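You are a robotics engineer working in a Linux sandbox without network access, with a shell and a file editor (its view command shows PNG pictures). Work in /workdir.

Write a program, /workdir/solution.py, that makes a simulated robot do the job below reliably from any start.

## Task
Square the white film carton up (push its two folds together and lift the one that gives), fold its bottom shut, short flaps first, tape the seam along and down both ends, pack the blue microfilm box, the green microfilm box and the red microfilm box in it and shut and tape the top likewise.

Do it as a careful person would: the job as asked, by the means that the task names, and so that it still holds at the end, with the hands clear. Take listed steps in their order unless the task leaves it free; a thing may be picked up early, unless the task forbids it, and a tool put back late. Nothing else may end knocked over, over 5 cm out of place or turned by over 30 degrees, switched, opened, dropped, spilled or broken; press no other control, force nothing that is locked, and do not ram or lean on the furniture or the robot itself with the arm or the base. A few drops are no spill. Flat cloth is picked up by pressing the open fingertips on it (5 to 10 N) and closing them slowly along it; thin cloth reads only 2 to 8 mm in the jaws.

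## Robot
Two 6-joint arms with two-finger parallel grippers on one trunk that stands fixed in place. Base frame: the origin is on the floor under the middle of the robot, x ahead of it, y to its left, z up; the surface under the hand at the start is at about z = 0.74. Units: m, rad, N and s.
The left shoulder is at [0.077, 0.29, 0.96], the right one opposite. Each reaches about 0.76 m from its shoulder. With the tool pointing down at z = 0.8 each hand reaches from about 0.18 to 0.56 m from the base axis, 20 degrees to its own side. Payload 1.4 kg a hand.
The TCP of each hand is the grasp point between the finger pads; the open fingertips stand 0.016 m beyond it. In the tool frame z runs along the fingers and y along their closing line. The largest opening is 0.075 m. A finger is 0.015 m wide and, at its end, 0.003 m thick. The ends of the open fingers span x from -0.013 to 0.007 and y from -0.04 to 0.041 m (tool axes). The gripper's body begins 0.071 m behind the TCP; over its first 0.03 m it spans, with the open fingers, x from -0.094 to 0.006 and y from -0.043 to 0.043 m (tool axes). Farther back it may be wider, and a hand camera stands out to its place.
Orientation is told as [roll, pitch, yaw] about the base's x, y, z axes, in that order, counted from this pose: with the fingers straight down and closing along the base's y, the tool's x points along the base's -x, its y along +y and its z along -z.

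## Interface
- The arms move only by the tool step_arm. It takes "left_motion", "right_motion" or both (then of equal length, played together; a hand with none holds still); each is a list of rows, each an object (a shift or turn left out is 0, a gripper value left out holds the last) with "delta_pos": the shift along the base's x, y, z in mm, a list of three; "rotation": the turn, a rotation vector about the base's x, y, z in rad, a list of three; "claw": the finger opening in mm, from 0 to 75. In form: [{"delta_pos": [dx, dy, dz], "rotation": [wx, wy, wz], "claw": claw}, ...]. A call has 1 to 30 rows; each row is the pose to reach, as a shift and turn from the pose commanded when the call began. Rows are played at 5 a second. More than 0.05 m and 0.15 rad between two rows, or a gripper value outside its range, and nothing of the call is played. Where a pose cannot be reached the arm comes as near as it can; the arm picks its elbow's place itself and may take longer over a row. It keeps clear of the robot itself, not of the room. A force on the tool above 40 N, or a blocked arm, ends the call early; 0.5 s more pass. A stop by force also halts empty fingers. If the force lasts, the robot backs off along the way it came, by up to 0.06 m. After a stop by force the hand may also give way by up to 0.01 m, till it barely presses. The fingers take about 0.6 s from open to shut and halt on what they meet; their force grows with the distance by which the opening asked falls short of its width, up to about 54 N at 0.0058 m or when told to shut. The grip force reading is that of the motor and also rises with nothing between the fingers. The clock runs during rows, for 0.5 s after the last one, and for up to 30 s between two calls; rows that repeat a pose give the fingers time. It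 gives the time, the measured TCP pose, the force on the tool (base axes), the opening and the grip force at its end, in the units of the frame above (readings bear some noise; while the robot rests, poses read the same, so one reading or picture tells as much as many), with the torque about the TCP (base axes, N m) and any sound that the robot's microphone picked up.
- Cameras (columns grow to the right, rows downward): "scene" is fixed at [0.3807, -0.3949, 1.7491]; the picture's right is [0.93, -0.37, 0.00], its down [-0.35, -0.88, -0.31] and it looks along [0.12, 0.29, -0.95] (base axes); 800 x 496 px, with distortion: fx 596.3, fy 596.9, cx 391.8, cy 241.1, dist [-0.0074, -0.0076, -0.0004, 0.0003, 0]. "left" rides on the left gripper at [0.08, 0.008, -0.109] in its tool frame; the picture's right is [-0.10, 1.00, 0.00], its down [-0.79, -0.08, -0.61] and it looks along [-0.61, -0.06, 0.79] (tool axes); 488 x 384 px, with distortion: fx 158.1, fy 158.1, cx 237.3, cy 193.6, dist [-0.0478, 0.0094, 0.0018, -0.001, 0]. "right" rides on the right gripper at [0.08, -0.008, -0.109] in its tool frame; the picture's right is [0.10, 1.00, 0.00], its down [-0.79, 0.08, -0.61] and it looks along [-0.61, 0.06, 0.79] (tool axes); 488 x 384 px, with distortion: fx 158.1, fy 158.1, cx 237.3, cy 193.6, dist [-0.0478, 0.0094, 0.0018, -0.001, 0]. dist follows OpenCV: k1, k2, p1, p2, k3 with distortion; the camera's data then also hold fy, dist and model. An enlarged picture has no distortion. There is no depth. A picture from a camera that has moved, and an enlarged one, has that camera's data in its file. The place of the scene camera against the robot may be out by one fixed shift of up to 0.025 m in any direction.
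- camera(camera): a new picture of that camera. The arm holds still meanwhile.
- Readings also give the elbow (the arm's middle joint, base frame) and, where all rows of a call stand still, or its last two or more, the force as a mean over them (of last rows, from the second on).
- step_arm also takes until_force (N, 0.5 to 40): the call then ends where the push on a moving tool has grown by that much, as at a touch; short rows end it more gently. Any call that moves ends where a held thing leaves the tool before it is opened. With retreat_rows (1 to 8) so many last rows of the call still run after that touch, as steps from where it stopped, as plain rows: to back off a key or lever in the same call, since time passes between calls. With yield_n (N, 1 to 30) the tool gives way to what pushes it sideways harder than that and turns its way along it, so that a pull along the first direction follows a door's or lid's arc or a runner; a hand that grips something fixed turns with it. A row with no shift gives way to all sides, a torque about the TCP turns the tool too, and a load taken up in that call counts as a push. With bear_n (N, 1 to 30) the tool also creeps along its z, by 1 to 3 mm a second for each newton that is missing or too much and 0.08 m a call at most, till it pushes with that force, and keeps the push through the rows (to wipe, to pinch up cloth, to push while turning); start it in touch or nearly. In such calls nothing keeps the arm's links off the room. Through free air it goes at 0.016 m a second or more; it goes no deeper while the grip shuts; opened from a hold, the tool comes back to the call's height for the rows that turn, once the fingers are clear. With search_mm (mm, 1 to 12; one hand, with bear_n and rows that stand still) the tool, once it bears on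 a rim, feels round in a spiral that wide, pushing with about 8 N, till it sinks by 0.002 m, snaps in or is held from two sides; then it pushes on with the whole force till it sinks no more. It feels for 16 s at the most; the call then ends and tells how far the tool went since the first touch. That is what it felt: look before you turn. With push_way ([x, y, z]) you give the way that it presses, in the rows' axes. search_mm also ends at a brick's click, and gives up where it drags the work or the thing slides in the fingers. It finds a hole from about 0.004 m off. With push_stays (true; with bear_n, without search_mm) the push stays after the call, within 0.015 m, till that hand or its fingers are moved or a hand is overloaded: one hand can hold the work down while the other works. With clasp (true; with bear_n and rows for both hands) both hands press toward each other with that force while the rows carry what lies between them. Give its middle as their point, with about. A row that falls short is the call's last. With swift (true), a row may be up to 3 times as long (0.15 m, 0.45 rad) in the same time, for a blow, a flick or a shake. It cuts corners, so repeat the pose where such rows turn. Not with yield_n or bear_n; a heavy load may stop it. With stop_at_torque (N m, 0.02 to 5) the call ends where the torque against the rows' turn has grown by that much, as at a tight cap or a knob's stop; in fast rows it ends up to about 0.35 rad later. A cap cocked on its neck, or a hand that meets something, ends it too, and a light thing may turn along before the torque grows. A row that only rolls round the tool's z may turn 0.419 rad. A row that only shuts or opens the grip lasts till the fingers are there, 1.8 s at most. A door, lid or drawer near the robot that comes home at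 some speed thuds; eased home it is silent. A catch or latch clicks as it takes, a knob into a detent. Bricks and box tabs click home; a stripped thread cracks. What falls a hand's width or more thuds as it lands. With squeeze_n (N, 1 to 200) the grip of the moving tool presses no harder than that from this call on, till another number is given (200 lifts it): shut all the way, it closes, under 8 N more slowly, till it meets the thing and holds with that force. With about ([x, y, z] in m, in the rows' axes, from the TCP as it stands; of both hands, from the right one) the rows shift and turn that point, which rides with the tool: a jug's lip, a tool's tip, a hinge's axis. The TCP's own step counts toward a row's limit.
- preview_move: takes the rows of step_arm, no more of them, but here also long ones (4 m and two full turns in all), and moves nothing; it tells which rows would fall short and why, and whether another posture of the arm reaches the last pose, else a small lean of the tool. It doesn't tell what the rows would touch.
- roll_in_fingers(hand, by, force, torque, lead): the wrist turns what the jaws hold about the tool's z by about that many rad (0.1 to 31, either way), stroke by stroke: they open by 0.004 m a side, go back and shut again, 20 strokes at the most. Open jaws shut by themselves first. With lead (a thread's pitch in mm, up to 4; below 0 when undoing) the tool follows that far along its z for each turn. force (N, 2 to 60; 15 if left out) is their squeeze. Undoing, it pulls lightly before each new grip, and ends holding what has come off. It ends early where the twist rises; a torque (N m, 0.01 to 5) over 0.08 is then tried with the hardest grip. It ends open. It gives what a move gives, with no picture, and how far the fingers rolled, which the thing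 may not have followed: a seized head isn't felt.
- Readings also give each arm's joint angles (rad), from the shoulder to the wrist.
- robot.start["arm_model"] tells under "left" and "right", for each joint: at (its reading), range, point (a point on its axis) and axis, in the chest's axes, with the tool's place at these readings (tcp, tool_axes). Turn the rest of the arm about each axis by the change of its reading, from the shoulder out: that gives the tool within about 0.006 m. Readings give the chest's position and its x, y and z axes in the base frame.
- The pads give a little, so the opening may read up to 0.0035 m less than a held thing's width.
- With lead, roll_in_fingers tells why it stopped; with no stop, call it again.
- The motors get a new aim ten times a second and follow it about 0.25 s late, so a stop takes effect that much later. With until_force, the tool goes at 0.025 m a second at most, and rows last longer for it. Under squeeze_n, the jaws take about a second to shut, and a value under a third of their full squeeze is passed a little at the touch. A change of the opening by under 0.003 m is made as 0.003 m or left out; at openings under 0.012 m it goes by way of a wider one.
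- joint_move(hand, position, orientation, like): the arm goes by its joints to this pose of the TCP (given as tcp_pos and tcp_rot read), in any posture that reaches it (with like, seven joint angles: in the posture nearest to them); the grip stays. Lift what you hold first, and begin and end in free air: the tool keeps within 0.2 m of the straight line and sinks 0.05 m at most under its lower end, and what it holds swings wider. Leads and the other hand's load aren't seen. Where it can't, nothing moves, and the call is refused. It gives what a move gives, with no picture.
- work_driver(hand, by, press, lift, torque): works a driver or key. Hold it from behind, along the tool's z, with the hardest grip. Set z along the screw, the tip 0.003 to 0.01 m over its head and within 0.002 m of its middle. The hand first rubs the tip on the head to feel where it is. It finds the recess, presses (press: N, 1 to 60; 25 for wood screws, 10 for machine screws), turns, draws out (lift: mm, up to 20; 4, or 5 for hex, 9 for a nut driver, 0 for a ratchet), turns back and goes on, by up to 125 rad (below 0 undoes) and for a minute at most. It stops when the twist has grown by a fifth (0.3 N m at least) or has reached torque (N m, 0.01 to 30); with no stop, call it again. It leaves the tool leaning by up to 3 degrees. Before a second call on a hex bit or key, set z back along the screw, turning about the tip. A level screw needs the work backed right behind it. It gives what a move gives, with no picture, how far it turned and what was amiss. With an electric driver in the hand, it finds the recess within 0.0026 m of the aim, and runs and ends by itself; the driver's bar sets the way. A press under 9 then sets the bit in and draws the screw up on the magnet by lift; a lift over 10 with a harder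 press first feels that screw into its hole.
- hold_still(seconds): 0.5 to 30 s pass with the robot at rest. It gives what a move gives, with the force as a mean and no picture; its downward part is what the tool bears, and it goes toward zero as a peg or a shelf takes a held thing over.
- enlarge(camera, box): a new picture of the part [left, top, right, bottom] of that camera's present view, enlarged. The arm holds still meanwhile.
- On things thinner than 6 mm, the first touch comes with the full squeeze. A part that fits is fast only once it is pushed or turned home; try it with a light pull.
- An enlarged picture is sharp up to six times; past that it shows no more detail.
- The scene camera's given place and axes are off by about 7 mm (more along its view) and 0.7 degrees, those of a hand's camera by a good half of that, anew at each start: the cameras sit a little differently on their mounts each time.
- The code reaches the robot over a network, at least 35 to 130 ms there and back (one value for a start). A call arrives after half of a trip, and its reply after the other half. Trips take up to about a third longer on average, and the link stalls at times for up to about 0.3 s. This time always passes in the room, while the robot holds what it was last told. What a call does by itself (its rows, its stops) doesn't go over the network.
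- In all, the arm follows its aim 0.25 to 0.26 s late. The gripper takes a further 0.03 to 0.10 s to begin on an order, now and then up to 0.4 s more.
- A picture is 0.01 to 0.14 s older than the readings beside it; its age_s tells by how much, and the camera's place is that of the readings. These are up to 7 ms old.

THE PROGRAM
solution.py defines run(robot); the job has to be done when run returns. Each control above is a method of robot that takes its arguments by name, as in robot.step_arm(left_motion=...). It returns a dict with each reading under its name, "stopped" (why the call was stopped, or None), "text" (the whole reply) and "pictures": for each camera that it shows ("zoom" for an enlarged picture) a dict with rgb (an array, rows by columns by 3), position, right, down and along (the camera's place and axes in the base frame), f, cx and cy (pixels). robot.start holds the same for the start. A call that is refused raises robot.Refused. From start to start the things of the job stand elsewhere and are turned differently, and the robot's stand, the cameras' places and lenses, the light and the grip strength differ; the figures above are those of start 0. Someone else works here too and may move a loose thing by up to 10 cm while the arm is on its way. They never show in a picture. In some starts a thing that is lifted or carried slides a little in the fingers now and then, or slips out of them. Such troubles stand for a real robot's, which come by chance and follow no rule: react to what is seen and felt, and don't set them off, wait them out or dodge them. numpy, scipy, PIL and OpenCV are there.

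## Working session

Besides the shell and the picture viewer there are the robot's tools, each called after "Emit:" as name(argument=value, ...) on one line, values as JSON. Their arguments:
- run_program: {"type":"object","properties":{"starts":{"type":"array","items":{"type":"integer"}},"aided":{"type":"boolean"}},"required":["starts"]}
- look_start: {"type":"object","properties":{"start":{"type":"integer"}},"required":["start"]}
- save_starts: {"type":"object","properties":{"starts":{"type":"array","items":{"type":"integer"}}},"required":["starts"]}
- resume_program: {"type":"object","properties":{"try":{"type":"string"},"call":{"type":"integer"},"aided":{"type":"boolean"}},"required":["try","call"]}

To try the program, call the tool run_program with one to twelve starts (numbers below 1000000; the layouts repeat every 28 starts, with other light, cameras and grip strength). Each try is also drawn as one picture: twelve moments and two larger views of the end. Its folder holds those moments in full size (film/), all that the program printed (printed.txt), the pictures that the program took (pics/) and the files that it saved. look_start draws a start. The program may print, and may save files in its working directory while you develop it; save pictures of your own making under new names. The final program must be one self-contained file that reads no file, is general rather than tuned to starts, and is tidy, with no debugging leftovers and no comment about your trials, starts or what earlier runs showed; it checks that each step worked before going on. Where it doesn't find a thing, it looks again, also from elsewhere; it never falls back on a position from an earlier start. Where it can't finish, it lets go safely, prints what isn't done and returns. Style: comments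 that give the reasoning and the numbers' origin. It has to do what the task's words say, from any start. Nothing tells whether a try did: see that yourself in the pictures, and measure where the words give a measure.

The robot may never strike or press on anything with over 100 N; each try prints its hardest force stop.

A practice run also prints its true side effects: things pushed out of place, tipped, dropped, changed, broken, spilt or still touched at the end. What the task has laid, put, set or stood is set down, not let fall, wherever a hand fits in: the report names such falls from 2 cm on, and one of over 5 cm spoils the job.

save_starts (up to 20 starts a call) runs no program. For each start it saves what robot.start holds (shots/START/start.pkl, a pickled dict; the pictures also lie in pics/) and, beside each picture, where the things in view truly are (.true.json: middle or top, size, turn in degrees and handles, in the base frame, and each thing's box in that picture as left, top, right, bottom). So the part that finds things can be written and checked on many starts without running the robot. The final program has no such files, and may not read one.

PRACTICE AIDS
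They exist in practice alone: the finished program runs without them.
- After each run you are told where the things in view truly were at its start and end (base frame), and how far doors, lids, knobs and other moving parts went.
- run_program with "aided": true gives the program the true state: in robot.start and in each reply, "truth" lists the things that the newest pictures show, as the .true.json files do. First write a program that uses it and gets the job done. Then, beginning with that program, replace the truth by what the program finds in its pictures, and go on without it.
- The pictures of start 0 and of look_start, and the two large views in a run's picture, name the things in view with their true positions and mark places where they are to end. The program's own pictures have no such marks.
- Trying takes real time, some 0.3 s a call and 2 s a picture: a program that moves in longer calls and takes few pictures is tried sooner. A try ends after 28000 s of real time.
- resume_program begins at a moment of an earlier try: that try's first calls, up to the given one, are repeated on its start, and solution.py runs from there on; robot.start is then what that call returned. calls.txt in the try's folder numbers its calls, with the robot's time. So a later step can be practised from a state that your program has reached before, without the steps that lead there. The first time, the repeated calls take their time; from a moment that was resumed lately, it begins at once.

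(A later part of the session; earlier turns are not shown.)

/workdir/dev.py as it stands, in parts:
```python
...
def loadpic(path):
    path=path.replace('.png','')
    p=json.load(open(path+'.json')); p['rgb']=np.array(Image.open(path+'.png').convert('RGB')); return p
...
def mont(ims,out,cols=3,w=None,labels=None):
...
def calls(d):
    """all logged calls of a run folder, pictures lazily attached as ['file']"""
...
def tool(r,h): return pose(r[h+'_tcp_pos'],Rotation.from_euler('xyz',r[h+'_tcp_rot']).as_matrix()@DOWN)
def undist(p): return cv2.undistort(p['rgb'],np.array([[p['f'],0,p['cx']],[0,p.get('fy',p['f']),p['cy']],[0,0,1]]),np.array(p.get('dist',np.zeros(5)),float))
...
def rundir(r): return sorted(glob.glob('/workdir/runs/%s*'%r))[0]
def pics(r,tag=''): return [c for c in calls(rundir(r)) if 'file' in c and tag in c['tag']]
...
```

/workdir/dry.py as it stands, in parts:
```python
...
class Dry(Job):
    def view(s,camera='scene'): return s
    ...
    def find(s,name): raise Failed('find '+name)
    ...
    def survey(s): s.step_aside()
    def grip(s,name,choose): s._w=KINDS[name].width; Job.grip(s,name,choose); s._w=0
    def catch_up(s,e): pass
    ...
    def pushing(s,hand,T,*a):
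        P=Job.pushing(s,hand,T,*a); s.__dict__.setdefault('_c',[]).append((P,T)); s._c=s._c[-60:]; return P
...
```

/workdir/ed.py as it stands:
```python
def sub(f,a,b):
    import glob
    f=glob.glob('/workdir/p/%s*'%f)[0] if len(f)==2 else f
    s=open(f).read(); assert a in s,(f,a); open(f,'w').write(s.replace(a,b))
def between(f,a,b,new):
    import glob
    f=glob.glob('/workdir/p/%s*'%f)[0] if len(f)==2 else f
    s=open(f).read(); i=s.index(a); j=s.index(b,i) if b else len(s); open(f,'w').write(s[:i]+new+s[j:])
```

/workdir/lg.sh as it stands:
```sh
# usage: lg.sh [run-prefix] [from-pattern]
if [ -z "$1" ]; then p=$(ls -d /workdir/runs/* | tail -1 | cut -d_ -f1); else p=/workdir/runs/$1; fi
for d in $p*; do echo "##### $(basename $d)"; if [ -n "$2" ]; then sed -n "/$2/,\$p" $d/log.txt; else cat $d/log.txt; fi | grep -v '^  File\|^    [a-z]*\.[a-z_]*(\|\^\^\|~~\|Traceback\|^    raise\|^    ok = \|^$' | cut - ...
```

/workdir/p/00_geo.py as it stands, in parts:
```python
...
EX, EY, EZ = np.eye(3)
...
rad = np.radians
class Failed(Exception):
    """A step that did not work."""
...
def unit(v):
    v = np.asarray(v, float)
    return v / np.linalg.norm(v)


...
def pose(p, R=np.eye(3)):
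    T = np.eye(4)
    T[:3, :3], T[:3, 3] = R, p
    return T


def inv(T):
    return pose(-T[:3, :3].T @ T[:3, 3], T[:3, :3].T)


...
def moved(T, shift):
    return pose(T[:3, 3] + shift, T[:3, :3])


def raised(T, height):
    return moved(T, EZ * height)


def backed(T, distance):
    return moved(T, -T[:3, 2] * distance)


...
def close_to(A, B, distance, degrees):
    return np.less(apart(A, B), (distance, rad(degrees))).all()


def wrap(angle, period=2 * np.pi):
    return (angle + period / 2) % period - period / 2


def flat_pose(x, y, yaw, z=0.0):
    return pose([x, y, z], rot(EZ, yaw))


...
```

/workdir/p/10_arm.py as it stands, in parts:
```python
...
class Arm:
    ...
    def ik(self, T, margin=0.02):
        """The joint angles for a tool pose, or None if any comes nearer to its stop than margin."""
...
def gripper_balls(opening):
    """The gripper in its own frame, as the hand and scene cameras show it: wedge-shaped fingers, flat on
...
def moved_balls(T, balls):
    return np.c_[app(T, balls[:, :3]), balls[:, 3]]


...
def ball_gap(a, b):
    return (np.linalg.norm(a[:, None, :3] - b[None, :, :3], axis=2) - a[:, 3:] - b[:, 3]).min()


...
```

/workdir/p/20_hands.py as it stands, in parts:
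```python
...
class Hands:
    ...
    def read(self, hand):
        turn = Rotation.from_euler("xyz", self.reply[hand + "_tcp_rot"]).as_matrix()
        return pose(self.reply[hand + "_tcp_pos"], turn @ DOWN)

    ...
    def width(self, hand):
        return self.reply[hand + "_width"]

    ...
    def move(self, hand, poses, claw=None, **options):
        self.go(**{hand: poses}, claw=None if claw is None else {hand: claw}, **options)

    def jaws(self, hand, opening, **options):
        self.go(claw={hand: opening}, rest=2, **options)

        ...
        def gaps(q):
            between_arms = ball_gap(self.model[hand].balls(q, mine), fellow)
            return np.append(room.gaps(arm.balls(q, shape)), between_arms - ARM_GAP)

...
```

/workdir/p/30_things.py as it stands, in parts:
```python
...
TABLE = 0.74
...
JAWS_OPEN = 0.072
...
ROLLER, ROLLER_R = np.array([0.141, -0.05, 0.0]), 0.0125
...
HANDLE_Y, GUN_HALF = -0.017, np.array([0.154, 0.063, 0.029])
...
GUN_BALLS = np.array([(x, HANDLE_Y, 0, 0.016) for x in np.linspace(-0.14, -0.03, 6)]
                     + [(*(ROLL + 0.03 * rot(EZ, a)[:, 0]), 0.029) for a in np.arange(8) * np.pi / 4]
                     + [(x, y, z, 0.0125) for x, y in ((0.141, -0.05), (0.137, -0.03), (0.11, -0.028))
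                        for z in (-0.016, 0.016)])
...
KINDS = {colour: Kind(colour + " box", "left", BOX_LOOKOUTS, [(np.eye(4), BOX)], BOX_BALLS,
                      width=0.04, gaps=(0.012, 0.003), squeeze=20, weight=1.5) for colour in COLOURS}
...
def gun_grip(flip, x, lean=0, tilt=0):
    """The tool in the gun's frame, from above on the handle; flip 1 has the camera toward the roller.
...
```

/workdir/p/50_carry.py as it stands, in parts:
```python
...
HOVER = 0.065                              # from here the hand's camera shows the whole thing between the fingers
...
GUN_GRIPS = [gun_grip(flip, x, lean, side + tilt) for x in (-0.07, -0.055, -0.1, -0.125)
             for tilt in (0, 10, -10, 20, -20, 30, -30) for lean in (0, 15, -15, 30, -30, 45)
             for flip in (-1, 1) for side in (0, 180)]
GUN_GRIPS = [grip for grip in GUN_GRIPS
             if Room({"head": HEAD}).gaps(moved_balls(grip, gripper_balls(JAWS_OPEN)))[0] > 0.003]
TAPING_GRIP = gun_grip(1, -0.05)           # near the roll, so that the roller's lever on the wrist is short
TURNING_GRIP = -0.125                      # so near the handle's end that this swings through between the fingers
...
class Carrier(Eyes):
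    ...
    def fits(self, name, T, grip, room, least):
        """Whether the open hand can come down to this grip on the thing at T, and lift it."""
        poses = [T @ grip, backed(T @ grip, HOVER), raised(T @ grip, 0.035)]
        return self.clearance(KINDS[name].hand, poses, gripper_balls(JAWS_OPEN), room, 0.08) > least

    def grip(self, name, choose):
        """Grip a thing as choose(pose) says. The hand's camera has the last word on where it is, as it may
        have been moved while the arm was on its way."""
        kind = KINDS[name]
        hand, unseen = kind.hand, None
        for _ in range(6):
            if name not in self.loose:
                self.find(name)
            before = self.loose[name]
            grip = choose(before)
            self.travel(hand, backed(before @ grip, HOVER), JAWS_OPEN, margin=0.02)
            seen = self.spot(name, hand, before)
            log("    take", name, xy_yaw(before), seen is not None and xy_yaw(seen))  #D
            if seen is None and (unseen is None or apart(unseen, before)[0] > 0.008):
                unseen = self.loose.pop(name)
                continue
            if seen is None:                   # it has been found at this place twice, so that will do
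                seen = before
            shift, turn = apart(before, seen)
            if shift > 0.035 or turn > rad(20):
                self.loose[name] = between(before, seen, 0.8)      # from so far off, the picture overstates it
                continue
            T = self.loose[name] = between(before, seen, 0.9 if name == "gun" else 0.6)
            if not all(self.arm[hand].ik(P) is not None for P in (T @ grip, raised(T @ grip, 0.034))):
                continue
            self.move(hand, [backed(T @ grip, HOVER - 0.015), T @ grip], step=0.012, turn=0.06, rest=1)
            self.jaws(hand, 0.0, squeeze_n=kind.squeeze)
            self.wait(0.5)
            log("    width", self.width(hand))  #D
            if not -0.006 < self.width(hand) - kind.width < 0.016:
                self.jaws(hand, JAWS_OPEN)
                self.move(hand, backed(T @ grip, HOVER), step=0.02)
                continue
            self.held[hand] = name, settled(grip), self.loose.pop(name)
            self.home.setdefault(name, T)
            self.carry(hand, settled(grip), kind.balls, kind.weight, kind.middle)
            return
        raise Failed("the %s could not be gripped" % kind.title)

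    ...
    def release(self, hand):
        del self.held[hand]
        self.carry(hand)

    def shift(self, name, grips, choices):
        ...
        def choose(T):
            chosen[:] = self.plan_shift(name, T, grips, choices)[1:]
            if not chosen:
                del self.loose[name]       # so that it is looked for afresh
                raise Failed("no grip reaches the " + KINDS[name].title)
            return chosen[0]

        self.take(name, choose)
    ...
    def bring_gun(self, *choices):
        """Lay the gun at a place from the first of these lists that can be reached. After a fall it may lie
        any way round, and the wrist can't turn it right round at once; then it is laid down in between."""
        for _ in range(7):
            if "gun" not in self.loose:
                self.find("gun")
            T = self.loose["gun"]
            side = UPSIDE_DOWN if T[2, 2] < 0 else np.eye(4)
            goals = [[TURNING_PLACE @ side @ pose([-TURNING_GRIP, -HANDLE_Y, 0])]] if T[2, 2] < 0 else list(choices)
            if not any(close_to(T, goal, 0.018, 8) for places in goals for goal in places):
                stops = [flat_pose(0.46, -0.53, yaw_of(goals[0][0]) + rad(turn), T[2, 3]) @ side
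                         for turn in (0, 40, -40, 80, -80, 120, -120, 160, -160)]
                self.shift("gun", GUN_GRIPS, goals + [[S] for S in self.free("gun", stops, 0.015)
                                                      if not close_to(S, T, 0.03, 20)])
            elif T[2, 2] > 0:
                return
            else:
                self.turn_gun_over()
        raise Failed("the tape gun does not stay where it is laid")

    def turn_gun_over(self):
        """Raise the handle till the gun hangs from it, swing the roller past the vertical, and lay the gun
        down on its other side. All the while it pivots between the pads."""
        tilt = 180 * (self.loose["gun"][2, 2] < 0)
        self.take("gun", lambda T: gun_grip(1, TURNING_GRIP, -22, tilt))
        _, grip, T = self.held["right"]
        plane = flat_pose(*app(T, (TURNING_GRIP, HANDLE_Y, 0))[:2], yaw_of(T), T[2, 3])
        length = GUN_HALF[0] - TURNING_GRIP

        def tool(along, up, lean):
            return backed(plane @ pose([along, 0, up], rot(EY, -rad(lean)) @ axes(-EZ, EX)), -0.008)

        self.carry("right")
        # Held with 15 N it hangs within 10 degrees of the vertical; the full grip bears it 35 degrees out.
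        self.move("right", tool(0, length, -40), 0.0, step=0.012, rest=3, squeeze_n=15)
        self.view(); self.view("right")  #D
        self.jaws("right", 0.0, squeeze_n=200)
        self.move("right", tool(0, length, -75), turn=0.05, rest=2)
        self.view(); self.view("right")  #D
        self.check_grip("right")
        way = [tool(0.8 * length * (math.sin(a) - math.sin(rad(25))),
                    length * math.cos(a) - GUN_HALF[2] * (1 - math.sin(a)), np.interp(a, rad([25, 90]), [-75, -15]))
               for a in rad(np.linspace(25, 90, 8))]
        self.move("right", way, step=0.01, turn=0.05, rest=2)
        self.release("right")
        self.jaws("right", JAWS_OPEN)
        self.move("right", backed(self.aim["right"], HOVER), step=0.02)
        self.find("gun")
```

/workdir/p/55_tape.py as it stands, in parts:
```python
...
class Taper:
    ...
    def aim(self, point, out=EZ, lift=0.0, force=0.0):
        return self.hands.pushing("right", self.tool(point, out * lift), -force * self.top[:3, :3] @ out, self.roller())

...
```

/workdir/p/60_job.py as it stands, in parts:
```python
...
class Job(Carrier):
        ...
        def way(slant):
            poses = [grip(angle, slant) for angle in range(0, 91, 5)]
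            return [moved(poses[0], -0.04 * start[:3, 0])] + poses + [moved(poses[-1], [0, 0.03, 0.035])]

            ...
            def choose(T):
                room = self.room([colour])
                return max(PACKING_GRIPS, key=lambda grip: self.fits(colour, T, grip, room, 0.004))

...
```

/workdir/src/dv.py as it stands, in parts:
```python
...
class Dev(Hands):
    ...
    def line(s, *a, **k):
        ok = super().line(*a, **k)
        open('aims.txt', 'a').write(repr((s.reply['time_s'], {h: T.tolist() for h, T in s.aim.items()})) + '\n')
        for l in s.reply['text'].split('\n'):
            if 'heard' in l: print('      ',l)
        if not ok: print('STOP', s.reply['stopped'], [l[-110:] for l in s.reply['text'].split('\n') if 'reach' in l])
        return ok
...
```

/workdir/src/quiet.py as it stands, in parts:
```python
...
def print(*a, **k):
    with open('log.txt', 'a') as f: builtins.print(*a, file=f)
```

```bash
cd /workdir && ls -d runs/107*; sed -n '/== 13/,$p' runs/107*168*/log.txt | cut -c1-200 | head -50; ls -t v | head
```

```text
runs/107_start160
runs/107_start164
runs/107_start165
runs/107_start166
runs/107_start167
runs/107_start168
runs/107_start169
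runs/107_start170
== 13 putting the tape gun back t=1200 cpu=40
      side 1.0 [0.54 0.07] [ 0.609 -0.7    2.189]
      side -1.0 [0.  0.6] [ 0.677 -0.763 -0.493]
      side 1.0 [0.57 0.66] [ 0.608 -0.695  2.196]
      side -1.0 [-0.11  0.77] [ 0.68  -0.799 -0.945]
    TROUBLE putting the tape gun back no grip reaches the tape gun
    carton [ 0.449 -0.168  0.052] 90.0 True 1.0 0.0
      side 1.0 [0.54 0.07] [ 0.609 -0.7    2.189]
      side -1.0 [0.   0.59] [ 0.678 -0.763 -0.473]
      side 1.0 [0.57 0.67] [ 0.608 -0.697  2.196]
      side -1.0 [-0.1   0.73] [ 0.68  -0.8   -0.985]
    TROUBLE putting the tape gun back no grip reaches the tape gun
    carton [ 0.449 -0.168  0.052] 90.0 True 1.0 0.0
      side 1.0 [0.54 0.07] [ 0.609 -0.7    2.189]
      side -1.0 [0.   0.59] [ 0.681 -0.767 -0.493]
      side 1.0 [0.59 0.68] [ 0.609 -0.697  2.196]
      side -1.0 [-0.08  0.73] [ 0.678 -0.805 -1.018]
    TROUBLE putting the tape gun back no grip reaches the tape gun
    carton [ 0.449 -0.168  0.052] 90.0 True 1.0 0.0
      side 1.0 [0.54 0.07] [ 0.609 -0.7    2.189]
      side -1.0 [-0.    0.57] [ 0.677 -0.753 -0.353]
      side 1.0 [0.6  0.68] [ 0.609 -0.699  2.203]
      side -1.0 [-0.09  0.78] [ 0.683 -0.803 -0.945]
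    TROUBLE putting the tape gun back no grip reaches the tape gun
    carton [ 0.449 -0.168  0.052] 90.0 True 1.0 0.0
      side 1.0 [0.54 0.07] [ 0.609 -0.7    2.189]
      side -1.0 [0.   0.58] [ 0.677 -0.759 -0.393]
      side 1.0 [0.58 0.67] [ 0.609 -0.697  2.203]
      side -1.0 [-0.08  0.72] [ 0.678 -0.804 -1.018]
    TROUBLE putting the tape gun back no grip reaches the tape gun
    C [0.543, -0.166, 0.8] yaw -87.0 tilt 90 bab=90 bat=90 frb=90 frt=90 leb=90 let=90 lew=91 rib=90 rit=90 | b [0.43, -0.233, 0.796] 2 | g [0.437, -0.17, 0.792] 2 | r [0.439, -0.109, 0.796] -178 | G 
o1.txt
dry1.txt
dry2.txt
095_start123.png
095_start122.png
o2.txt
b.jpg
m24.jpg
m18.jpg
m12.jpg
```

```bash
cd /workdir && cat > t21.py <<'EOF'
exec(open('dev.py').read())
P=[c for c in pics('107_start168') if c['file'].endswith('right.png')]
ims=[]
for c in [c for c in P if c['t']>1200][:1]+[c for c in P if 'taping the top' in c['tag']][:1]+[c for c in P if 'taping the top' in c['tag']][-1:]:
    ims.append(undist(loadpic(c['file'])))
mont(ims,'a.jpg',3,520)
print([(round(c['t']),c['tag']) for c in P][-14:])
EOF
python3 t21.py; sed -n '/== 12/,/== 13/p' runs/107*168*/log.txt | tail -22 | cut -c1-200
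```

```text
[(1060, 'taping the top'), (1087, 'taping the top'), (1158, 'taping the top'), (1207, 'putting the tape gun back'), (1209, 'putting the tape gun back'), (1223, 'putting the tape gun back'), (1225, 'putting the tape gun back'), (1238, 'putting the tape gun back'), (1240, 'putting the tape gun back'), (1254, 'putting the tape gun back'), (1256, 'putting the tape gun back'), (1270, 'putting the tape gun back'), (1272, 'putting the tape gun back'), (1272, 'putting the tape gun back')]
      roller [ -1. 146.  -8.] [ 4. -7. -3.]  
      roller [ -1. 141.  -7.] [ 4. -7. -3.]  
      roller [  3. 141.  -7.] [ 4. -7. -3.]  
      1162.9 heard: rip
      roller [  8. 140.  -7.] [ 4. -7. -3.] rip 
    felt 
      roller [  0. 135.  -6.] [ 4. -2. -3.]  
      1165.3 heard: rip
      roller [  0. 136. -13.] [ 4. -3. -3.] rip 
      roller [ -0. 136. -21.] [ 4. -3. -3.]  
      roller [ -0. 136. -28.] [ 4. -3. -3.]  
      1168.9 heard: rip
      roller [ -0. 136. -36.] [ 4. -3. -3.] rip 
      roller [  0. 167. -31.] [ 4. -3. -3.]  
      1187.5 heard: snap
      1194.1 STOP stopped in row 28 (right hand): the held thing left the tool; the commanded pose is now the measured one
    TROUBLE taping the top a move was cut short: stopped in row 28 (right hand): the held thing left the tool
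    carton [ 0.449 -0.168  0.052] 90.0 True 1.0 0.0
    carton [ 0.449 -0.168  0.052] 90.0 True 1.0 0.0
    covered 1.0
    C [0.543, -0.166, 0.8] yaw -87.0 tilt 90 bab=90 bat=90 frb=90 frt=90 leb=90 let=90 lew=91 rib=90 rit=90 | b [0.43, -0.233, 0.796] 2 | g [0.437, -0.17, 0.792] 2 | r [0.439, -0.109, 0.796] -178 | G 
== 13 putting the tape gun back t=1200 cpu=40
```

View /workdir/v/a.jpg

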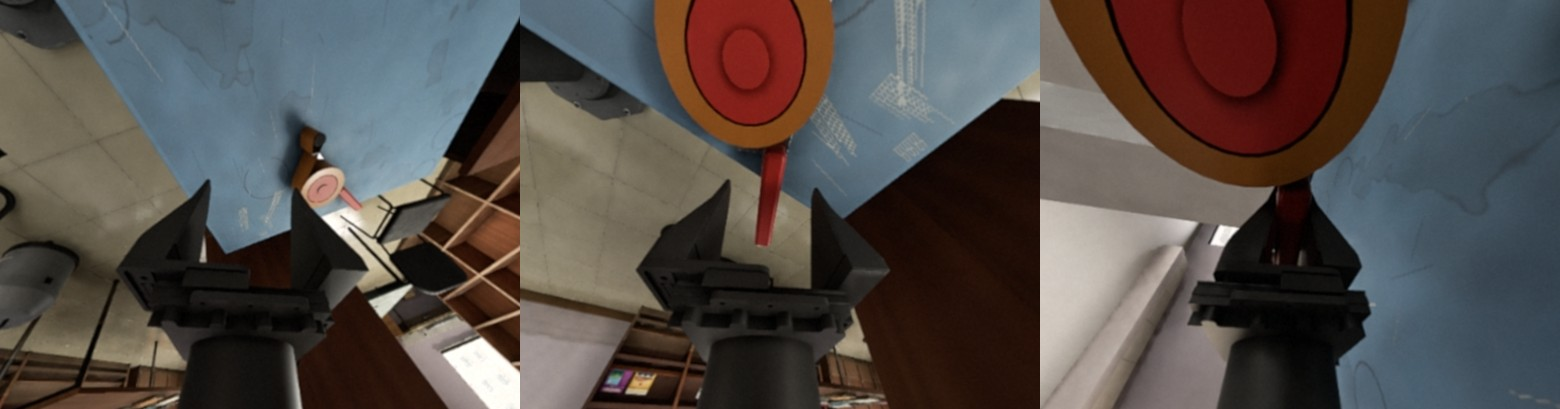

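```bash
cd /workdir && cat > t22.py <<'EOF'
exec(open('dev.py').read())
NOSE=np.array([0.139,-0.042,0])
NG=[flat_pose(*NOSE[:2],rad(h))@pose(-HANDLE_Y*EY)@gun_grip(flip,0,-lean,side+tilt) for tilt in (0,15,-15,30,-30) for lean in (0,20,40,55) for h in (-25,0,-50) for flip in (1,-1) for side in (0,180)]
B=gripper_balls(JAWS_OPEN)
ok=[g for g in NG if ball_gap(moved_balls(g,B),GUN_BALLS)>0.003]
print(len(NG),len(ok),len(GUN_GRIPS))
def reach(T,grips):
    for g in grips:
        if (T@g)[2,2]<0 and all(A['right'].ik(P,0.08) is not None for P in (T@g,backed(T@g,HOVER),raised(T@g,0.035))): return True
    return False
sh=A['right'].point[0]
for d in (0.5,0.55,0.6,0.65,0.7,0.75):
    row=''
    for yaw in range(-180,180,15):
        a=rad(-38); T=flat_pose(sh[0]+d*np.cos(a),sh[1]+d*np.sin(a),a+rad(yaw),TABLE+GUN_HALF[2])
        row+='H' if reach(T,GUN_GRIPS) else 'n' if reach(T,ok) else '.'
    print(d,row)
EOF
python3 t22.py
```

```text
240 236 526
0.5 HHHHHHHHHHHHHHHHHHHHHHHH
0.55 HHHHHHHHHHHHHHHHHHHHHHHH
0.6 nnHHHHHHHHHHHHHHHHHHHHnn
0.65 nnnnHHHHHHHHHHHHHH..nnnn
0.7 nnnnnnn.HHHHHHHHH....nnn
0.75 nnnnnn..HHHHHHHH.....nnn
```

```bash
cd /workdir && cat > e2.py <<'EOF'
from ed import *
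sub('50','''TAPING_GRIP = gun_grip(1, -0.05) ''','''# The nose is a wedge with the roller in its point, and points 25 degrees to one side of the handle's line.
NOSE_GRIPS = [flat_pose(0.139, -0.042, rad(heading)) @ pose(-HANDLE_Y * EY) @ gun_grip(flip, 0, -lean, side + tilt)
              for tilt in (0, 15, -15, 30, -30) for lean in (20, 40, 55) for heading in (-25, 0, -50)
              for flip in (1, -1) for side in (0, 180)]
TAPING_GRIP = gun_grip(1, -0.05) ''')
sub('50','''    def grip(self, name, choose):
        """Grip a thing as choose(pose) says. The hand's camera has the last word on where it is, as it may
        have been moved while the arm was on its way."""''','''    def first_fit(self, name, T, grips):
        room = self.room([name])
        return next((grip for grip in grips if self.fits(name, T, grip, room, KINDS[name].gaps[-1])), None)

    def grip(self, name, choose, wider=0.016):
        """Grip a thing as choose(pose) says; it may read so much wider in the jaws than is usual. The hand's
        camera has the last word on where it is, as it may have been moved while the arm was on its way."""''')
sub('50','''            grip = choose(before)
''','''            grip = choose(before)
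            if grip is None:
                del self.loose[name]       # so that it is looked for afresh
                raise Failed("no grip reaches the " + kind.title)
''')
sub('50','kind.width < 0.016:','kind.width < wider:')
sub('50','''            if not chosen:
                del self.loose[name]       # so that it is looked for afresh
                raise Failed("no grip reaches the " + KINDS[name].title)
            return chosen[0]
''','''            return chosen[0] if chosen else None
''')
sub('50','''            if not any(close_to(T, goal, 0.018, 8) for places in goals for goal in places):
                stops =''','''            there = any(close_to(T, goal, 0.018, 8) for places in goals for goal in places)
            if not there and self.first_fit("gun", T, GUN_GRIPS) is None:
                self.pull_gun()
            elif not there:
                stops =''')
sub('50','''    def turn_gun_over(self):''','''    def pull_gun(self):
        """With its handle out of reach, draw the gun 0.12 m toward the shoulder by its nose."""
        self.grip("gun", lambda T: self.first_fit("gun", T, NOSE_GRIPS), wider=0.035)
        self.release("right")                  # the table goes on bearing it
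        T = self.aim["right"]
        nearer = unit((self.arm["right"].point[0] - T[:3, 3]) * [1, 1, 0])
        self.move("right", self.pushing("right", moved(T, 0.12 * nearer), EZ), step=0.01, rest=2)
        self.view(); self.view("right")  #D
        self.leave_gun()

    def leave_gun(self):
        self.jaws("right", JAWS_OPEN)
        self.move("right", backed(self.aim["right"], HOVER), step=0.02)
        self.find("gun")

    def turn_gun_over(self):''')
sub('50','''        self.release("right")
        self.jaws("right", JAWS_OPEN)
        self.move("right", backed(self.aim["right"], HOVER), step=0.02)
        self.find("gun")''','''        self.release("right")
        self.leave_gun()''')
EOF
python3 e2.py; sed -i 's/def grip(s,name,choose): s._w=KINDS\[name\].width; Job.grip(s,name,choose)/def grip(s,name,choose,**k): s._w=KINDS[name].width; Job.grip(s,name,choose,**k)/' dry.py; RES="107_start168 13" OPT="{'retry':1}" python3 mk.py
```

```text
resume 107_start168 call 561 putting the tape gun back 1200.3 1200.3
```

Emit:
resume_program(try="107_start168", call=561, aided=true)

```text
start 168: the program ran to its end; ended at 1406 s after 141 calls; force stops 0; side effects: none; picture: runs/108_start168/film.png
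truly, at the start (base frame, m): white film carton middle [0.483, -0.135, 0.742], turned -84.0 degrees; blue microfilm box middle [0.567, 0.081, 0.789], turned -43.0 degrees; white film carton inside top [0.431, -0.14, 0.828], turned -84.0 degrees; green microfilm box middle [0.513, 0.218, 0.789], turned -129.0 degrees; red microfilm box middle [0.404, 0.153, 0.789], turned 63.0 degrees; white film carton left bottom flap middle [0.382, -0.11, 0.749], turned to 0.0 degrees (shut 90.0, open 0.0); white film carton front bottom flap middle [0.382, -0.146, 0.742], turned to 0.0 degrees (shut 90.0, open 0.0); white film carton back bottom flap middle [0.4, -0.314, 0.752], turned to 0.0 degrees (shut 90.0, open 0.0); white film carton left wall middle [0.479, -0.1, 0.749], turned to 2.0 degrees (shut 90.0, open 0.0); white film carton back wall middle [0.5, -0.304, 0.752], turned to 178.0 degrees (shut 90.0, open 0.0); white film carton left top flap middle [0.576, -0.09, 0.749], turned to 0.0 degrees (shut 90.0, open 0.0); white film carton front top flap middle [0.583, -0.124, 0.742], turned to 0.0 degrees (shut 90.0, open 0.0); white film carton back top flap middle [0.601, -0.293, 0.752], turned to 0.0 degrees (shut 90.0, open 0.0)
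truly, at the end (base frame, m): white film carton middle [0.538, -0.151, 0.8], turned -84.0 degrees; blue microfilm box middle [0.429, -0.225, 0.796], turned 5.0 degrees; white film carton inside top [0.452, -0.16, 0.748], turned -84.0 degrees; green microfilm box middle [0.433, -0.162, 0.792], turned 6.0 degrees; red microfilm box middle [0.431, -0.1, 0.796], turned -174.0 degrees; white film carton right top flap middle [0.46, -0.237, 0.854], turned to 90.0 degrees (shut 90.0, open 0.0); white film carton right wall middle [0.464, -0.28, 0.8], turned to 90.7 degrees (shut 90.0, open 0.0); white film carton back top flap middle [0.408, -0.162, 0.858], turned to 90.3 degrees (shut 90.0, open 0.0); white film carton back wall middle [0.365, -0.167, 0.8], turned to 89.3 degrees (shut 90.0, open 0.0); red tape gun middle [0.485, -0.515, 0.769], turned 6.0 degrees; white film carton front top flap middle [0.495, -0.156, 0.858], turned to 90.1 degrees (shut 90.0, open 0.0); white film carton back bottom flap middle [0.408, -0.162, 0.742], turned to 90.0 degrees (shut 90.0, open 0.0); white film carton left top flap middle [0.443, -0.081, 0.854], turned to 90.0 degrees (shut 90.0, open 0.0); white film carton front bottom flap middle [0.495, -0.156, 0.742], turned to 90.0 degrees (shut 90.0, open 0.0); white film carton left bottom flap middle [0.443, -0.081, 0.745], turned to 89.7 degrees (shut 90.0, open 0.0); white film carton left wall middle [0.439, -0.038, 0.8], turned to 90.7 degrees (shut 90.0, open 0.0)
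truly, parts that move: white film carton left bottom flap turns from 90 (shut) to 0 (open) degrees: 0 at the start, 0 to 99.5 on the way, 89.7 at the end; white film carton front bottom flap turns from 90 (shut) to 0 (open) degrees: 0 at the start, -1.5 to 90.3 on the way, 90 at the end; white film carton back bottom flap turns from 90 (shut) to 0 (open) degrees: 0 at the start, -13.9 to 90.3 on the way, 90 at the end; white film carton left wall turns from 90 (shut) to 0 (open) degrees: 2 at the start, 2 to 133.6 on the way, 90.7 at the end; white film carton back wall turns from 90 (shut) to 0 (open) degrees: 178 at the start, 46.4 to 178 on the way, 89.3 at the end; white film carton left top flap turns from 90 (shut) to 0 (open) degrees: 0 at the start, 0 to 92.6 on the way, 90 at the end; white film carton front top flap turns from 90 (shut) to 0 (open) degrees: 0 at the start, -13.9 to 90.3 on the way, 90.1 at the end; white film carton back top flap turns from 90 (shut) to 0 (open) degrees: 0 at the start, -0.2 to 90.3 on the way, 90.3 at the end
Trouble with putting the tape gun back: the tape gun could not be gripped.
Trouble with putting the tape gun back: the tape gun could not be gripped.
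Trouble with putting the tape gun back: what the hand carried has slipped out of the fingers.
ok t=1406
```

```bash
cd /workdir; sh lg.sh 108 | grep -v "side -1" | cut -c1-150 | head -120
```

```text
##### 108_start168
== 13 putting the tape gun back t=1200 cpu=2
      side 1.0 [0.54 0.07] [ 0.61  -0.702  2.186]
      side 1.0 [0.57 0.65] [ 0.608 -0.698  2.196]
      side 1.0 [ 0.46 -0.57] [ 0.604 -0.698  1.916]
    take gun [ 0.608 -0.698  2.196] False
      side 1.0 [0.54 0.07] [ 0.609 -0.7    2.189]
      side 1.0 [0.58 0.68] [ 0.608 -0.697  2.196]
      side 1.0 [ 0.45 -0.57] [ 0.604 -0.696  1.916]
    take gun [ 0.608 -0.697  2.196] False
    width 0.0241
      side 1.0 [0.86 0.72] [ 0.507 -0.651  2.283]
      side 1.0 [0.54 0.13] [ 0.479 -0.662  1.331]
    take gun [ 0.507 -0.651  2.283] False
      side 1.0 [0.86 0.72] [ 0.508 -0.652  2.283]
      side 1.0 [0.55 0.12] [ 0.477 -0.661  1.301]
    take gun [ 0.508 -0.652  2.283] False
    width 0.0141
      side 1.0 [0.22 0.54] [ 0.571 -0.571  2.909]
    take gun [ 0.508 -0.652  2.283] False
    width 0.0141
      side 1.0 [0.22 0.49] [ 0.575 -0.579  2.909]
    take gun [ 0.508 -0.652  2.283] False
    width 0.0141
      side 1.0 [0.22 0.52] [ 0.573 -0.578  2.909]
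    take gun [ 0.508 -0.652  2.283] False
    width 0.0141
      side 1.0 [0.19 0.47] [ 0.58  -0.578  2.829]
    take gun [ 0.508 -0.652  2.283] False
    width 0.0141
    TROUBLE putting the tape gun back the tape gun could not be gripped
    carton [ 0.449 -0.168  0.052] 90.0 True 1.0 0.0
      side 1.0 [0.22 0.54] [ 0.566 -0.572  2.889]
    take gun [ 0.508 -0.652  2.283] False
      side 1.0 [0.83 0.82] [ 0.571 -0.576  2.929]
      side 1.0 [0.41 0.34] [ 0.567 -0.575  2.922]
    take gun [ 0.571 -0.576  2.929] [ 0.567 -0.575  2.922]
    width 0.0141
      side 1.0 [0.42 0.63] [ 0.583 -0.475 -2.779]
    take gun [ 0.567 -0.575  2.922] [ 0.583 -0.475 -2.779]
      side 1.0 [0.76 0.15] [ 0.574 -0.48  -2.725]
    take gun [ 0.58  -0.495 -2.895] False
      side 1.0 [0.88 0.85] [ 0.573 -0.481 -2.759]
      side 1.0 [0.8 0.3] [ 0.574 -0.481 -2.779]
    take gun [ 0.573 -0.481 -2.759] [ 0.574 -0.481 -2.779]
    width 0.0141
      side 1.0 [0.41 0.6 ] [ 0.519 -0.399 -2.176]
    take gun [ 0.574 -0.481 -2.777] [ 0.519 -0.399 -2.176]
    TROUBLE putting the tape gun back the tape gun could not be gripped
    carton [ 0.449 -0.168  0.052] 90.0 True 0.87 0.0
      side 1.0 [0.74 0.64] [ 0.525 -0.394 -2.126]
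    take gun [ 0.53  -0.416 -2.296] [ 0.525 -0.394 -2.126]
    width 0.0218
      1369.3 STOP stopped in row 4 (right hand): the held thing left the tool; the commanded pose is now the measured one
    TROUBLE putting the tape gun back what the hand carried has slipped out of the fingers
    carton [ 0.444 -0.158  0.107] 90.0 True 1.0 0.0
      side 1.0 [0.89 0.86] [ 0.53  -0.546  0.793]
      side 1.0 [0.87 0.95] [ 0.531 -0.541  0.785]
    take gun [ 0.53  -0.546  0.793] [ 0.531 -0.541  0.785]
    width 0.0218
    landed 0.0 [2.5, -3.0, 0.6]
      side 1.0 [0.77 0.93] [ 0.484 -0.514  0.12 ]
    set gun [ 0.486 -0.514  0.12 ] [ 0.484 -0.514  0.12 ]
    C [0.538, -0.151, 0.8] yaw -84.0 tilt 90 bab=90 bat=90 frb=90 frt=90 leb=90 let=90 lew=91 rit=90 | b [0.429, -0.225, 0.796] 5 | g [0.433, -0.162, 
```

View /workdir/runs/108_start168/film.png

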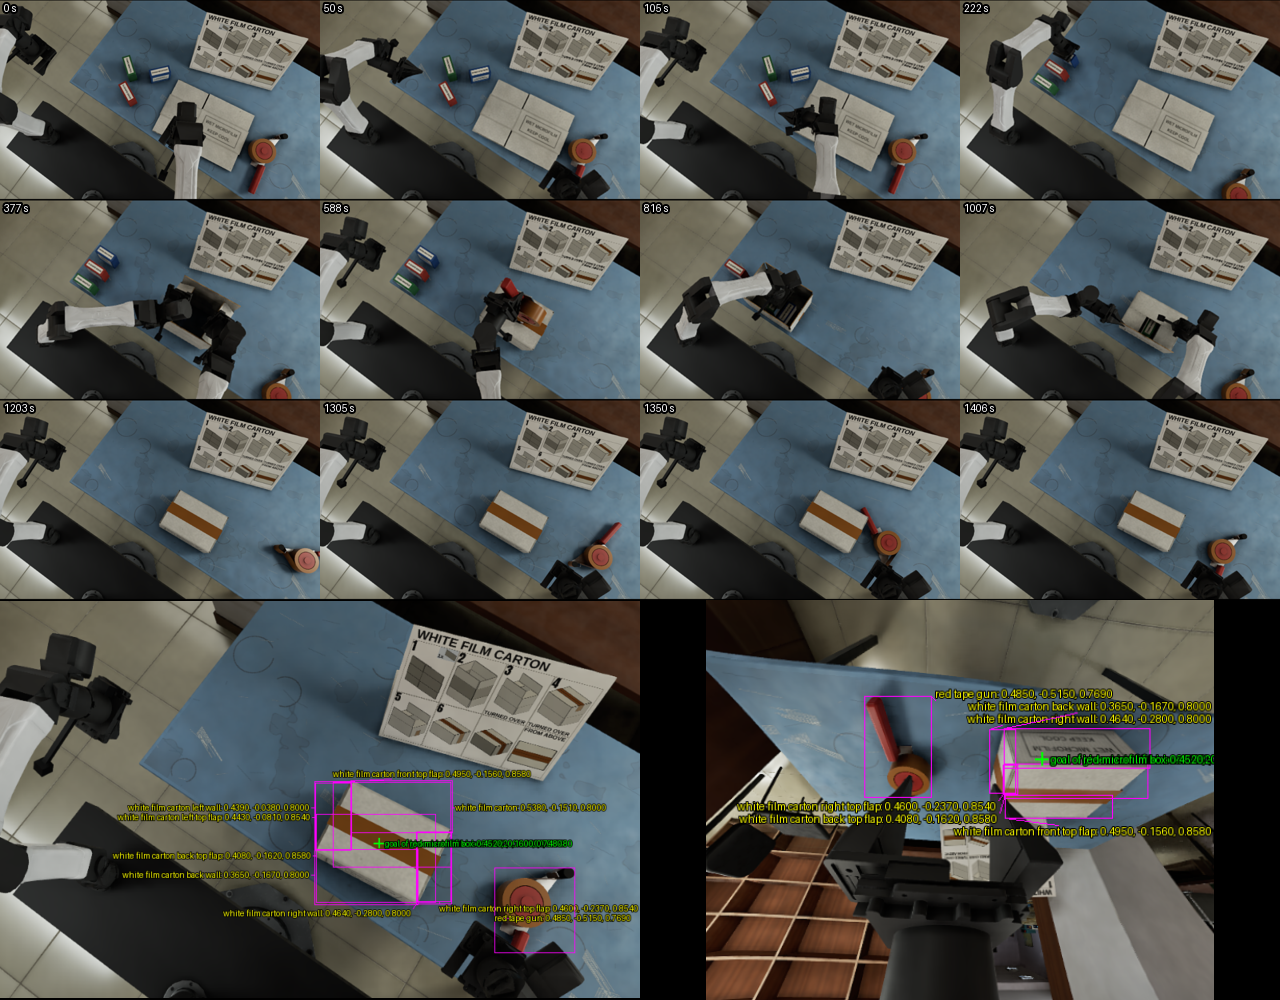

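```bash
cd /workdir && cat > t23.py <<'EOF'
exec(open('dev.py').read())
C=calls(rundir('108'))
last=None
for i,c in enumerate(C):
    if c['name']=='hold_still' and c['reply']['right_width']<0.04:
        T=tool(c['reply'],'right')
        nxt=[d for d in C[i:] if d['name']=='camera' and any('gun' in t['name'] for t in d['reply']['truth'])]
        prv=[d for d in C[:i] if d['name']=='camera' and any('gun' in t['name'] for t in d['reply']['truth'])]
        a,b=prv[-1]['truth']['red tape gun'],nxt[0]['truth']['red tape gun']
        G=flat_pose(*a['centre'][:2],rad(a['yaw']),a['centre'][2]); X=inv(G)@T
        print(round(c['t']),c['reply']['right_width'],'tcp',X[:3,3],'z',X[:3,2],'closing heading %.0f'%np.degrees(wrap(math.atan2(X[1,1],X[0,1])-np.pi/2,np.pi)),'gun',a['centre'][:2],a['yaw'],'->',b['centre'][:2],b['yaw'])
P=[c for c in C if 'file' in c and c['file'].endswith('right.png')]
mont([undist(loadpic(c['file']))[60:330,100:390] for c in P[2:10]],'a.jpg',4,380,[round(c['t']) for c in P[2:10]])
EOF
python3 t23.py
```

```text
1230 0.0241 tcp [ 0.143 -0.034 -0.003] z [-0.599  0.217 -0.771] closing heading -23 gun [0.62, -0.706] 124.0 -> [0.515, -0.651] 129.0
1255 0.0141 tcp [ 0.131 -0.034 -0.005] z [-0.342  0.093 -0.935] closing heading -23 gun [0.516, -0.651] 129.0 -> [0.58, -0.574] 168.0
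1264 0.0141 tcp [ 0.13  -0.022 -0.006] z [-0.203  0.285 -0.937] closing heading -62 gun [0.58, -0.574] 168.0 -> [0.581, -0.576] 165.0
1273 0.0141 tcp [ 0.133 -0.016 -0.006] z [-0.212  0.274 -0.938] closing heading -59 gun [0.581, -0.576] 165.0 -> [0.579, -0.577] 166.0
1283 0.0141 tcp [ 0.13  -0.019 -0.006] z [-0.209  0.279 -0.937] closing heading -60 gun [0.579, -0.577] 166.0 -> [0.586, -0.579] 163.0
1292 0.0141 tcp [ 0.138 -0.015 -0.006] z [-0.225  0.263 -0.938] closing heading -57 gun [0.586, -0.579] 163.0 -> [0.578, -0.575] 167.0
1320 0.0141 tcp [ 0.138 -0.033 -0.005] z [-0.35   0.132 -0.927] closing heading -25 gun [0.578, -0.575] 167.0 -> [0.581, -0.479] -159.0
1338 0.0141 tcp [ 0.139 -0.036 -0.005] z [-0.347  0.153 -0.925] closing heading -25 gun [0.581, -0.479] -159.0 -> [0.53, -0.394] -123.0
1359 0.0218 tcp [-0.07  -0.009  0.006] z [-0.543 -0.117 -0.832] closing heading 1 gun [0.53, -0.394] -123.0 -> [0.532, -0.545] 45.0
1391 0.0218 tcp [-0.065 -0.02  -0.004] z [ 0.527 -0.025 -0.849] closing heading -0 gun [0.532, -0.545] 45.0 -> [0.485, -0.515] 6.0
```

View /workdir/v/a.jpg

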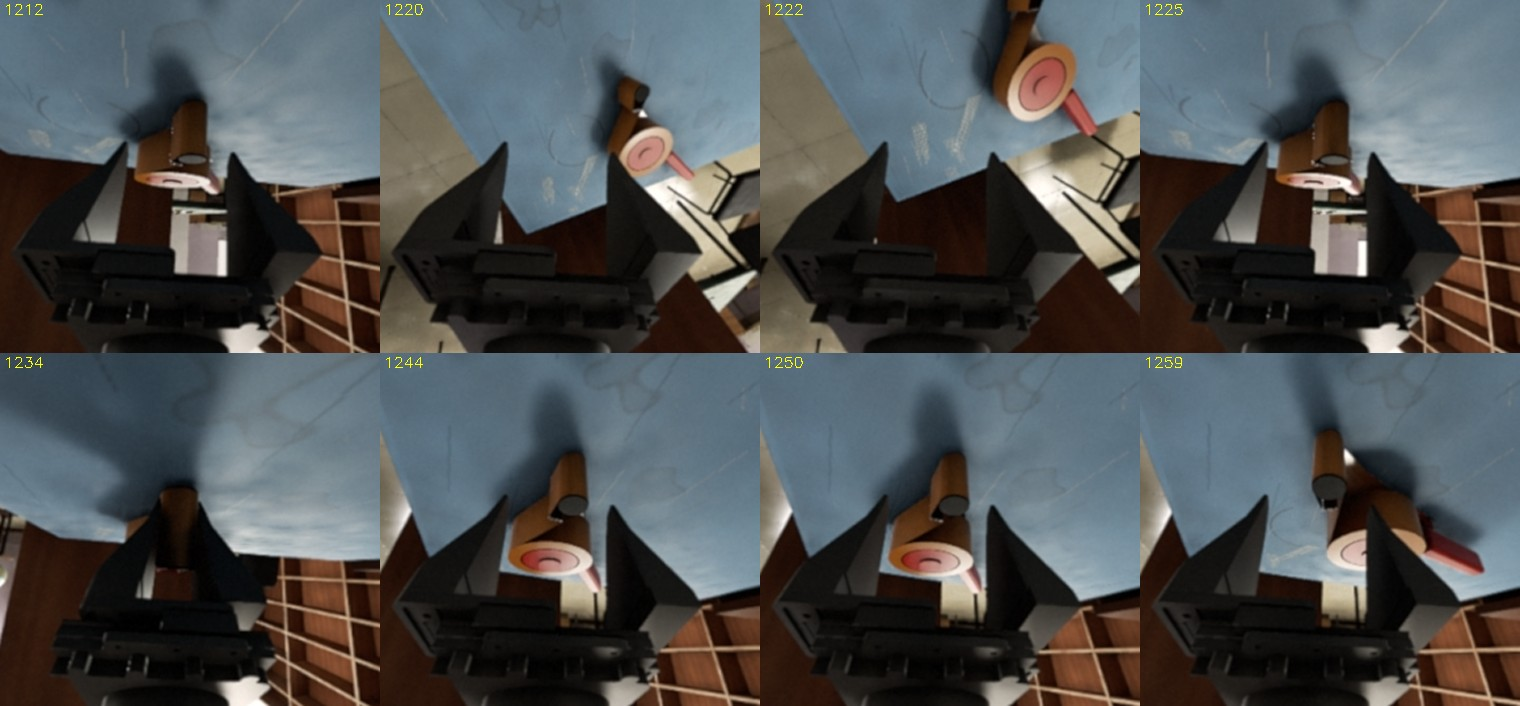

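```bash
cd /workdir && cat > e2.py <<'EOF'
from ed import *
between('50','# The nose is a wedge','TAPING_GRIP =','''# On the roller and the 14 mm wide arm that bears it, which points 60 degrees to one side of the handle's line.
NOSE_GRIPS = [flat_pose(*ROLLER[:2], rad(heading)) @ pose(-HANDLE_Y * EY) @ gun_grip(flip, 0, -lean, side + tilt)
              for heading in (-60, -40, -80, -20) for tilt in (0, 15, -15, 30, -30) for lean in (20, 40, 0, 55)
              for flip in (1, -1) for side in (0, 180)]
''')
sub('50','wider=0.016):','thinner=0.006):')
sub('50','it may read so much wider in the jaws','it may read so much thinner in the jaws')
sub('50','if not -0.006 < self.width(hand) - kind.width < wider:','if not -thinner < self.width(hand) - kind.width < 0.016:')
sub('50','wider=0.035)','thinner=0.012)')
sub('50','''                self.move(hand, backed(T @ grip, HOVER), step=0.02)
                continue
''','''                self.move(hand, backed(T @ grip, HOVER), step=0.02)
                if unseen is not None:     # the fingers may have pushed it, and from here it doesn't show
                    self.find(name)
                continue
''')
EOF
python3 e2.py; sed -i 's/^NG=.*/NG=NOSE_GRIPS/' t22.py; python3 t22.py;  RES="107_start168 13" OPT="{'retry':1}" python3 mk.py
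```

```text
320 244 526
0.5 HHHHHHHHHHHHHHHHHHHHHHHH
0.55 HHHHHHHHHHHHHHHHHHHHHHHH
0.6 nnHHHHHHHHHHHHHHHHHHHHnn
0.65 nnnnHHHHHHHHHHHHHH..nnnn
0.7 nnnnnnnnHHHHHHHHH....nnn
0.75 nnnnnnn.HHHHHHHH......nn
resume 107_start168 call 561 putting the tape gun back 1200.3 1200.3
```

Emit:
resume_program(try="107_start168", call=561, aided=true)

```text
start 168: the program ran to its end; ended at 1315 s after 74 calls; force stops 0; side effects: none; picture: runs/109_start168/film.png
truly, at the start (base frame, m): white film carton middle [0.483, -0.135, 0.742], turned -84.0 degrees; blue microfilm box middle [0.567, 0.081, 0.789], turned -43.0 degrees; white film carton inside top [0.431, -0.14, 0.828], turned -84.0 degrees; green microfilm box middle [0.513, 0.218, 0.789], turned -129.0 degrees; red microfilm box middle [0.404, 0.153, 0.789], turned 63.0 degrees; white film carton left bottom flap middle [0.382, -0.11, 0.749], turned to 0.0 degrees (shut 90.0, open 0.0); white film carton front bottom flap middle [0.382, -0.146, 0.742], turned to 0.0 degrees (shut 90.0, open 0.0); white film carton back bottom flap middle [0.4, -0.314, 0.752], turned to 0.0 degrees (shut 90.0, open 0.0); white film carton left wall middle [0.479, -0.1, 0.749], turned to 2.0 degrees (shut 90.0, open 0.0); white film carton back wall middle [0.5, -0.304, 0.752], turned to 178.0 degrees (shut 90.0, open 0.0); white film carton left top flap middle [0.576, -0.09, 0.749], turned to 0.0 degrees (shut 90.0, open 0.0); white film carton front top flap middle [0.583, -0.124, 0.742], turned to 0.0 degrees (shut 90.0, open 0.0); white film carton back top flap middle [0.601, -0.293, 0.752], turned to 0.0 degrees (shut 90.0, open 0.0)
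truly, at the end (base frame, m): white film carton middle [0.543, -0.166, 0.8], turned -87.0 degrees; white film carton right top flap middle [0.46, -0.247, 0.854], turned to 90.0 degrees (shut 90.0, open 0.0); white film carton right wall middle [0.462, -0.29, 0.8], turned to 90.7 degrees (shut 90.0, open 0.0); white film carton back top flap middle [0.412, -0.17, 0.858], turned to 90.3 degrees (shut 90.0, open 0.0); white film carton back wall middle [0.369, -0.172, 0.8], turned to 89.3 degrees (shut 90.0, open 0.0); red tape gun middle [0.489, -0.514, 0.769], turned 6.0 degrees; white film carton front top flap middle [0.5, -0.168, 0.858], turned to 90.2 degrees (shut 90.0, open 0.0); white film carton left top flap middle [0.452, -0.09, 0.854], turned to 90.0 degrees (shut 90.0, open 0.0); white film carton left wall middle [0.45, -0.047, 0.8], turned to 90.7 degrees (shut 90.0, open 0.0)
truly, parts that move: white film carton left bottom flap turns from 90 (shut) to 0 (open) degrees: 0 at the start, 0 to 0 on the way, 0 at the end; white film carton front bottom flap turns from 90 (shut) to 0 (open) degrees: 0 at the start, 0 to 0 on the way, 0 at the end; white film carton back bottom flap turns from 90 (shut) to 0 (open) degrees: 0 at the start, 0 to 90 on the way, 90 at the end; white film carton left wall turns from 90 (shut) to 0 (open) degrees: 2 at the start, 2 to 90.7 on the way, 90.7 at the end; white film carton back wall turns from 90 (shut) to 0 (open) degrees: 178 at the start, 89.3 to 178 on the way, 89.3 at the end; white film carton left top flap turns from 90 (shut) to 0 (open) degrees: 0 at the start, 0 to 90 on the way, 90 at the end; white film carton front top flap turns from 90 (shut) to 0 (open) degrees: 0 at the start, 0 to 90.2 on the way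, 90.2 at the end; white film carton back top flap turns from 90 (shut) to 0 (open) degrees: 0 at the start, 0 to 90.3 on the way, 90.3 at the end
Trouble with putting the tape gun back: no grip reaches the tape gun.
ok t=1315
```

```bash
cd /workdir && sh lg.sh 109 | grep -v "side -1" | cut -c1-150 | head -60; sed -i "s/rundir('108')/rundir('109')/" t23.py; python3 t23.py
```

```text
##### 109_start168
== 13 putting the tape gun back t=1200 cpu=1
      side 1.0 [0.53 0.07] [ 0.609 -0.7    2.179]
      side 1.0 [0.58 0.69] [ 0.609 -0.698  2.196]
      side 1.0 [0.39 0.43] [ 0.578 -0.709  1.073]
    take gun [ 0.609 -0.698  2.196] [ 0.578 -0.709  1.073]
    TROUBLE putting the tape gun back no grip reaches the tape gun
    carton [ 0.449 -0.168  0.052] 90.0 True 1.0 0.0
      side 1.0 [0.53 0.07] [ 0.609 -0.7    2.199]
      side 1.0 [0.59 0.65] [ 0.61  -0.699  2.196]
      side 1.0 [0.42 0.04] [ 0.61  -0.708  2.176]
    take gun [ 0.61  -0.699  2.196] False
      side 1.0 [0.53 0.07] [ 0.609 -0.7    2.189]
      side 1.0 [0.57 0.68] [ 0.609 -0.698  2.196]
      side 1.0 [0.38 0.07] [ 0.612 -0.702  2.149]
    take gun [ 0.609 -0.698  2.196] False
    width 0.0241
      side 1.0 [0.88 0.81] [ 0.477 -0.652  2.093]
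      side 1.0 [0.56 0.21] [ 0.476 -0.65   2.103]
    take gun [ 0.477 -0.652  2.093] False
      side 1.0 [0.78 0.55] [ 0.476 -0.65   2.106]
      side 1.0 [0.58 0.21] [ 0.477 -0.648  2.116]
    take gun [ 0.476 -0.65   2.106] False
    width 0.0218
    landed 0.0 [-0.1, -0.5, -3.4]
      side 1.0 [0.59 0.6 ] [ 0.461 -0.532  0.865]
    set gun [ 0.46  -0.53   0.818] [ 0.461 -0.532  0.865]
      side 1.0 [0.83 0.9 ] [ 0.471 -0.536  0.795]
    take gun [ 0.46  -0.53   0.818] [ 0.471 -0.536  0.795]
    width 0.0218
    landed 0.0 [-3.3, 2.7, 2.6]
      side 1.0 [0.77 0.93] [ 0.486 -0.513  0.12 ]
    set gun [ 0.486 -0.514  0.12 ] [ 0.486 -0.513  0.12 ]
    C [0.543, -0.166, 0.8] yaw -87.0 tilt 90 bab=90 bat=90 frt=90 let=90 lew=91 rit=90 | G [0.489, -0.514, 0.769] 6
1250 0.0241 tcp [ 0.151 -0.042  0.003] z [-0.396  0.132 -0.909] closing heading -58 gun [0.62, -0.706] 124.0 -> [0.48, -0.652] 117.0
1273 0.0218 tcp [-0.076 -0.009  0.002] z [-0.516 -0.179 -0.838] closing heading 2 gun [0.483, -0.65] 119.0 -> [0.469, -0.533] 48.0
1301 0.0218 tcp [-0.07  -0.022 -0.006] z [ 0.284 -0.04  -0.958] closing heading -3 gun [0.469, -0.533] 48.0 -> [0.489, -0.514] 6.0
```

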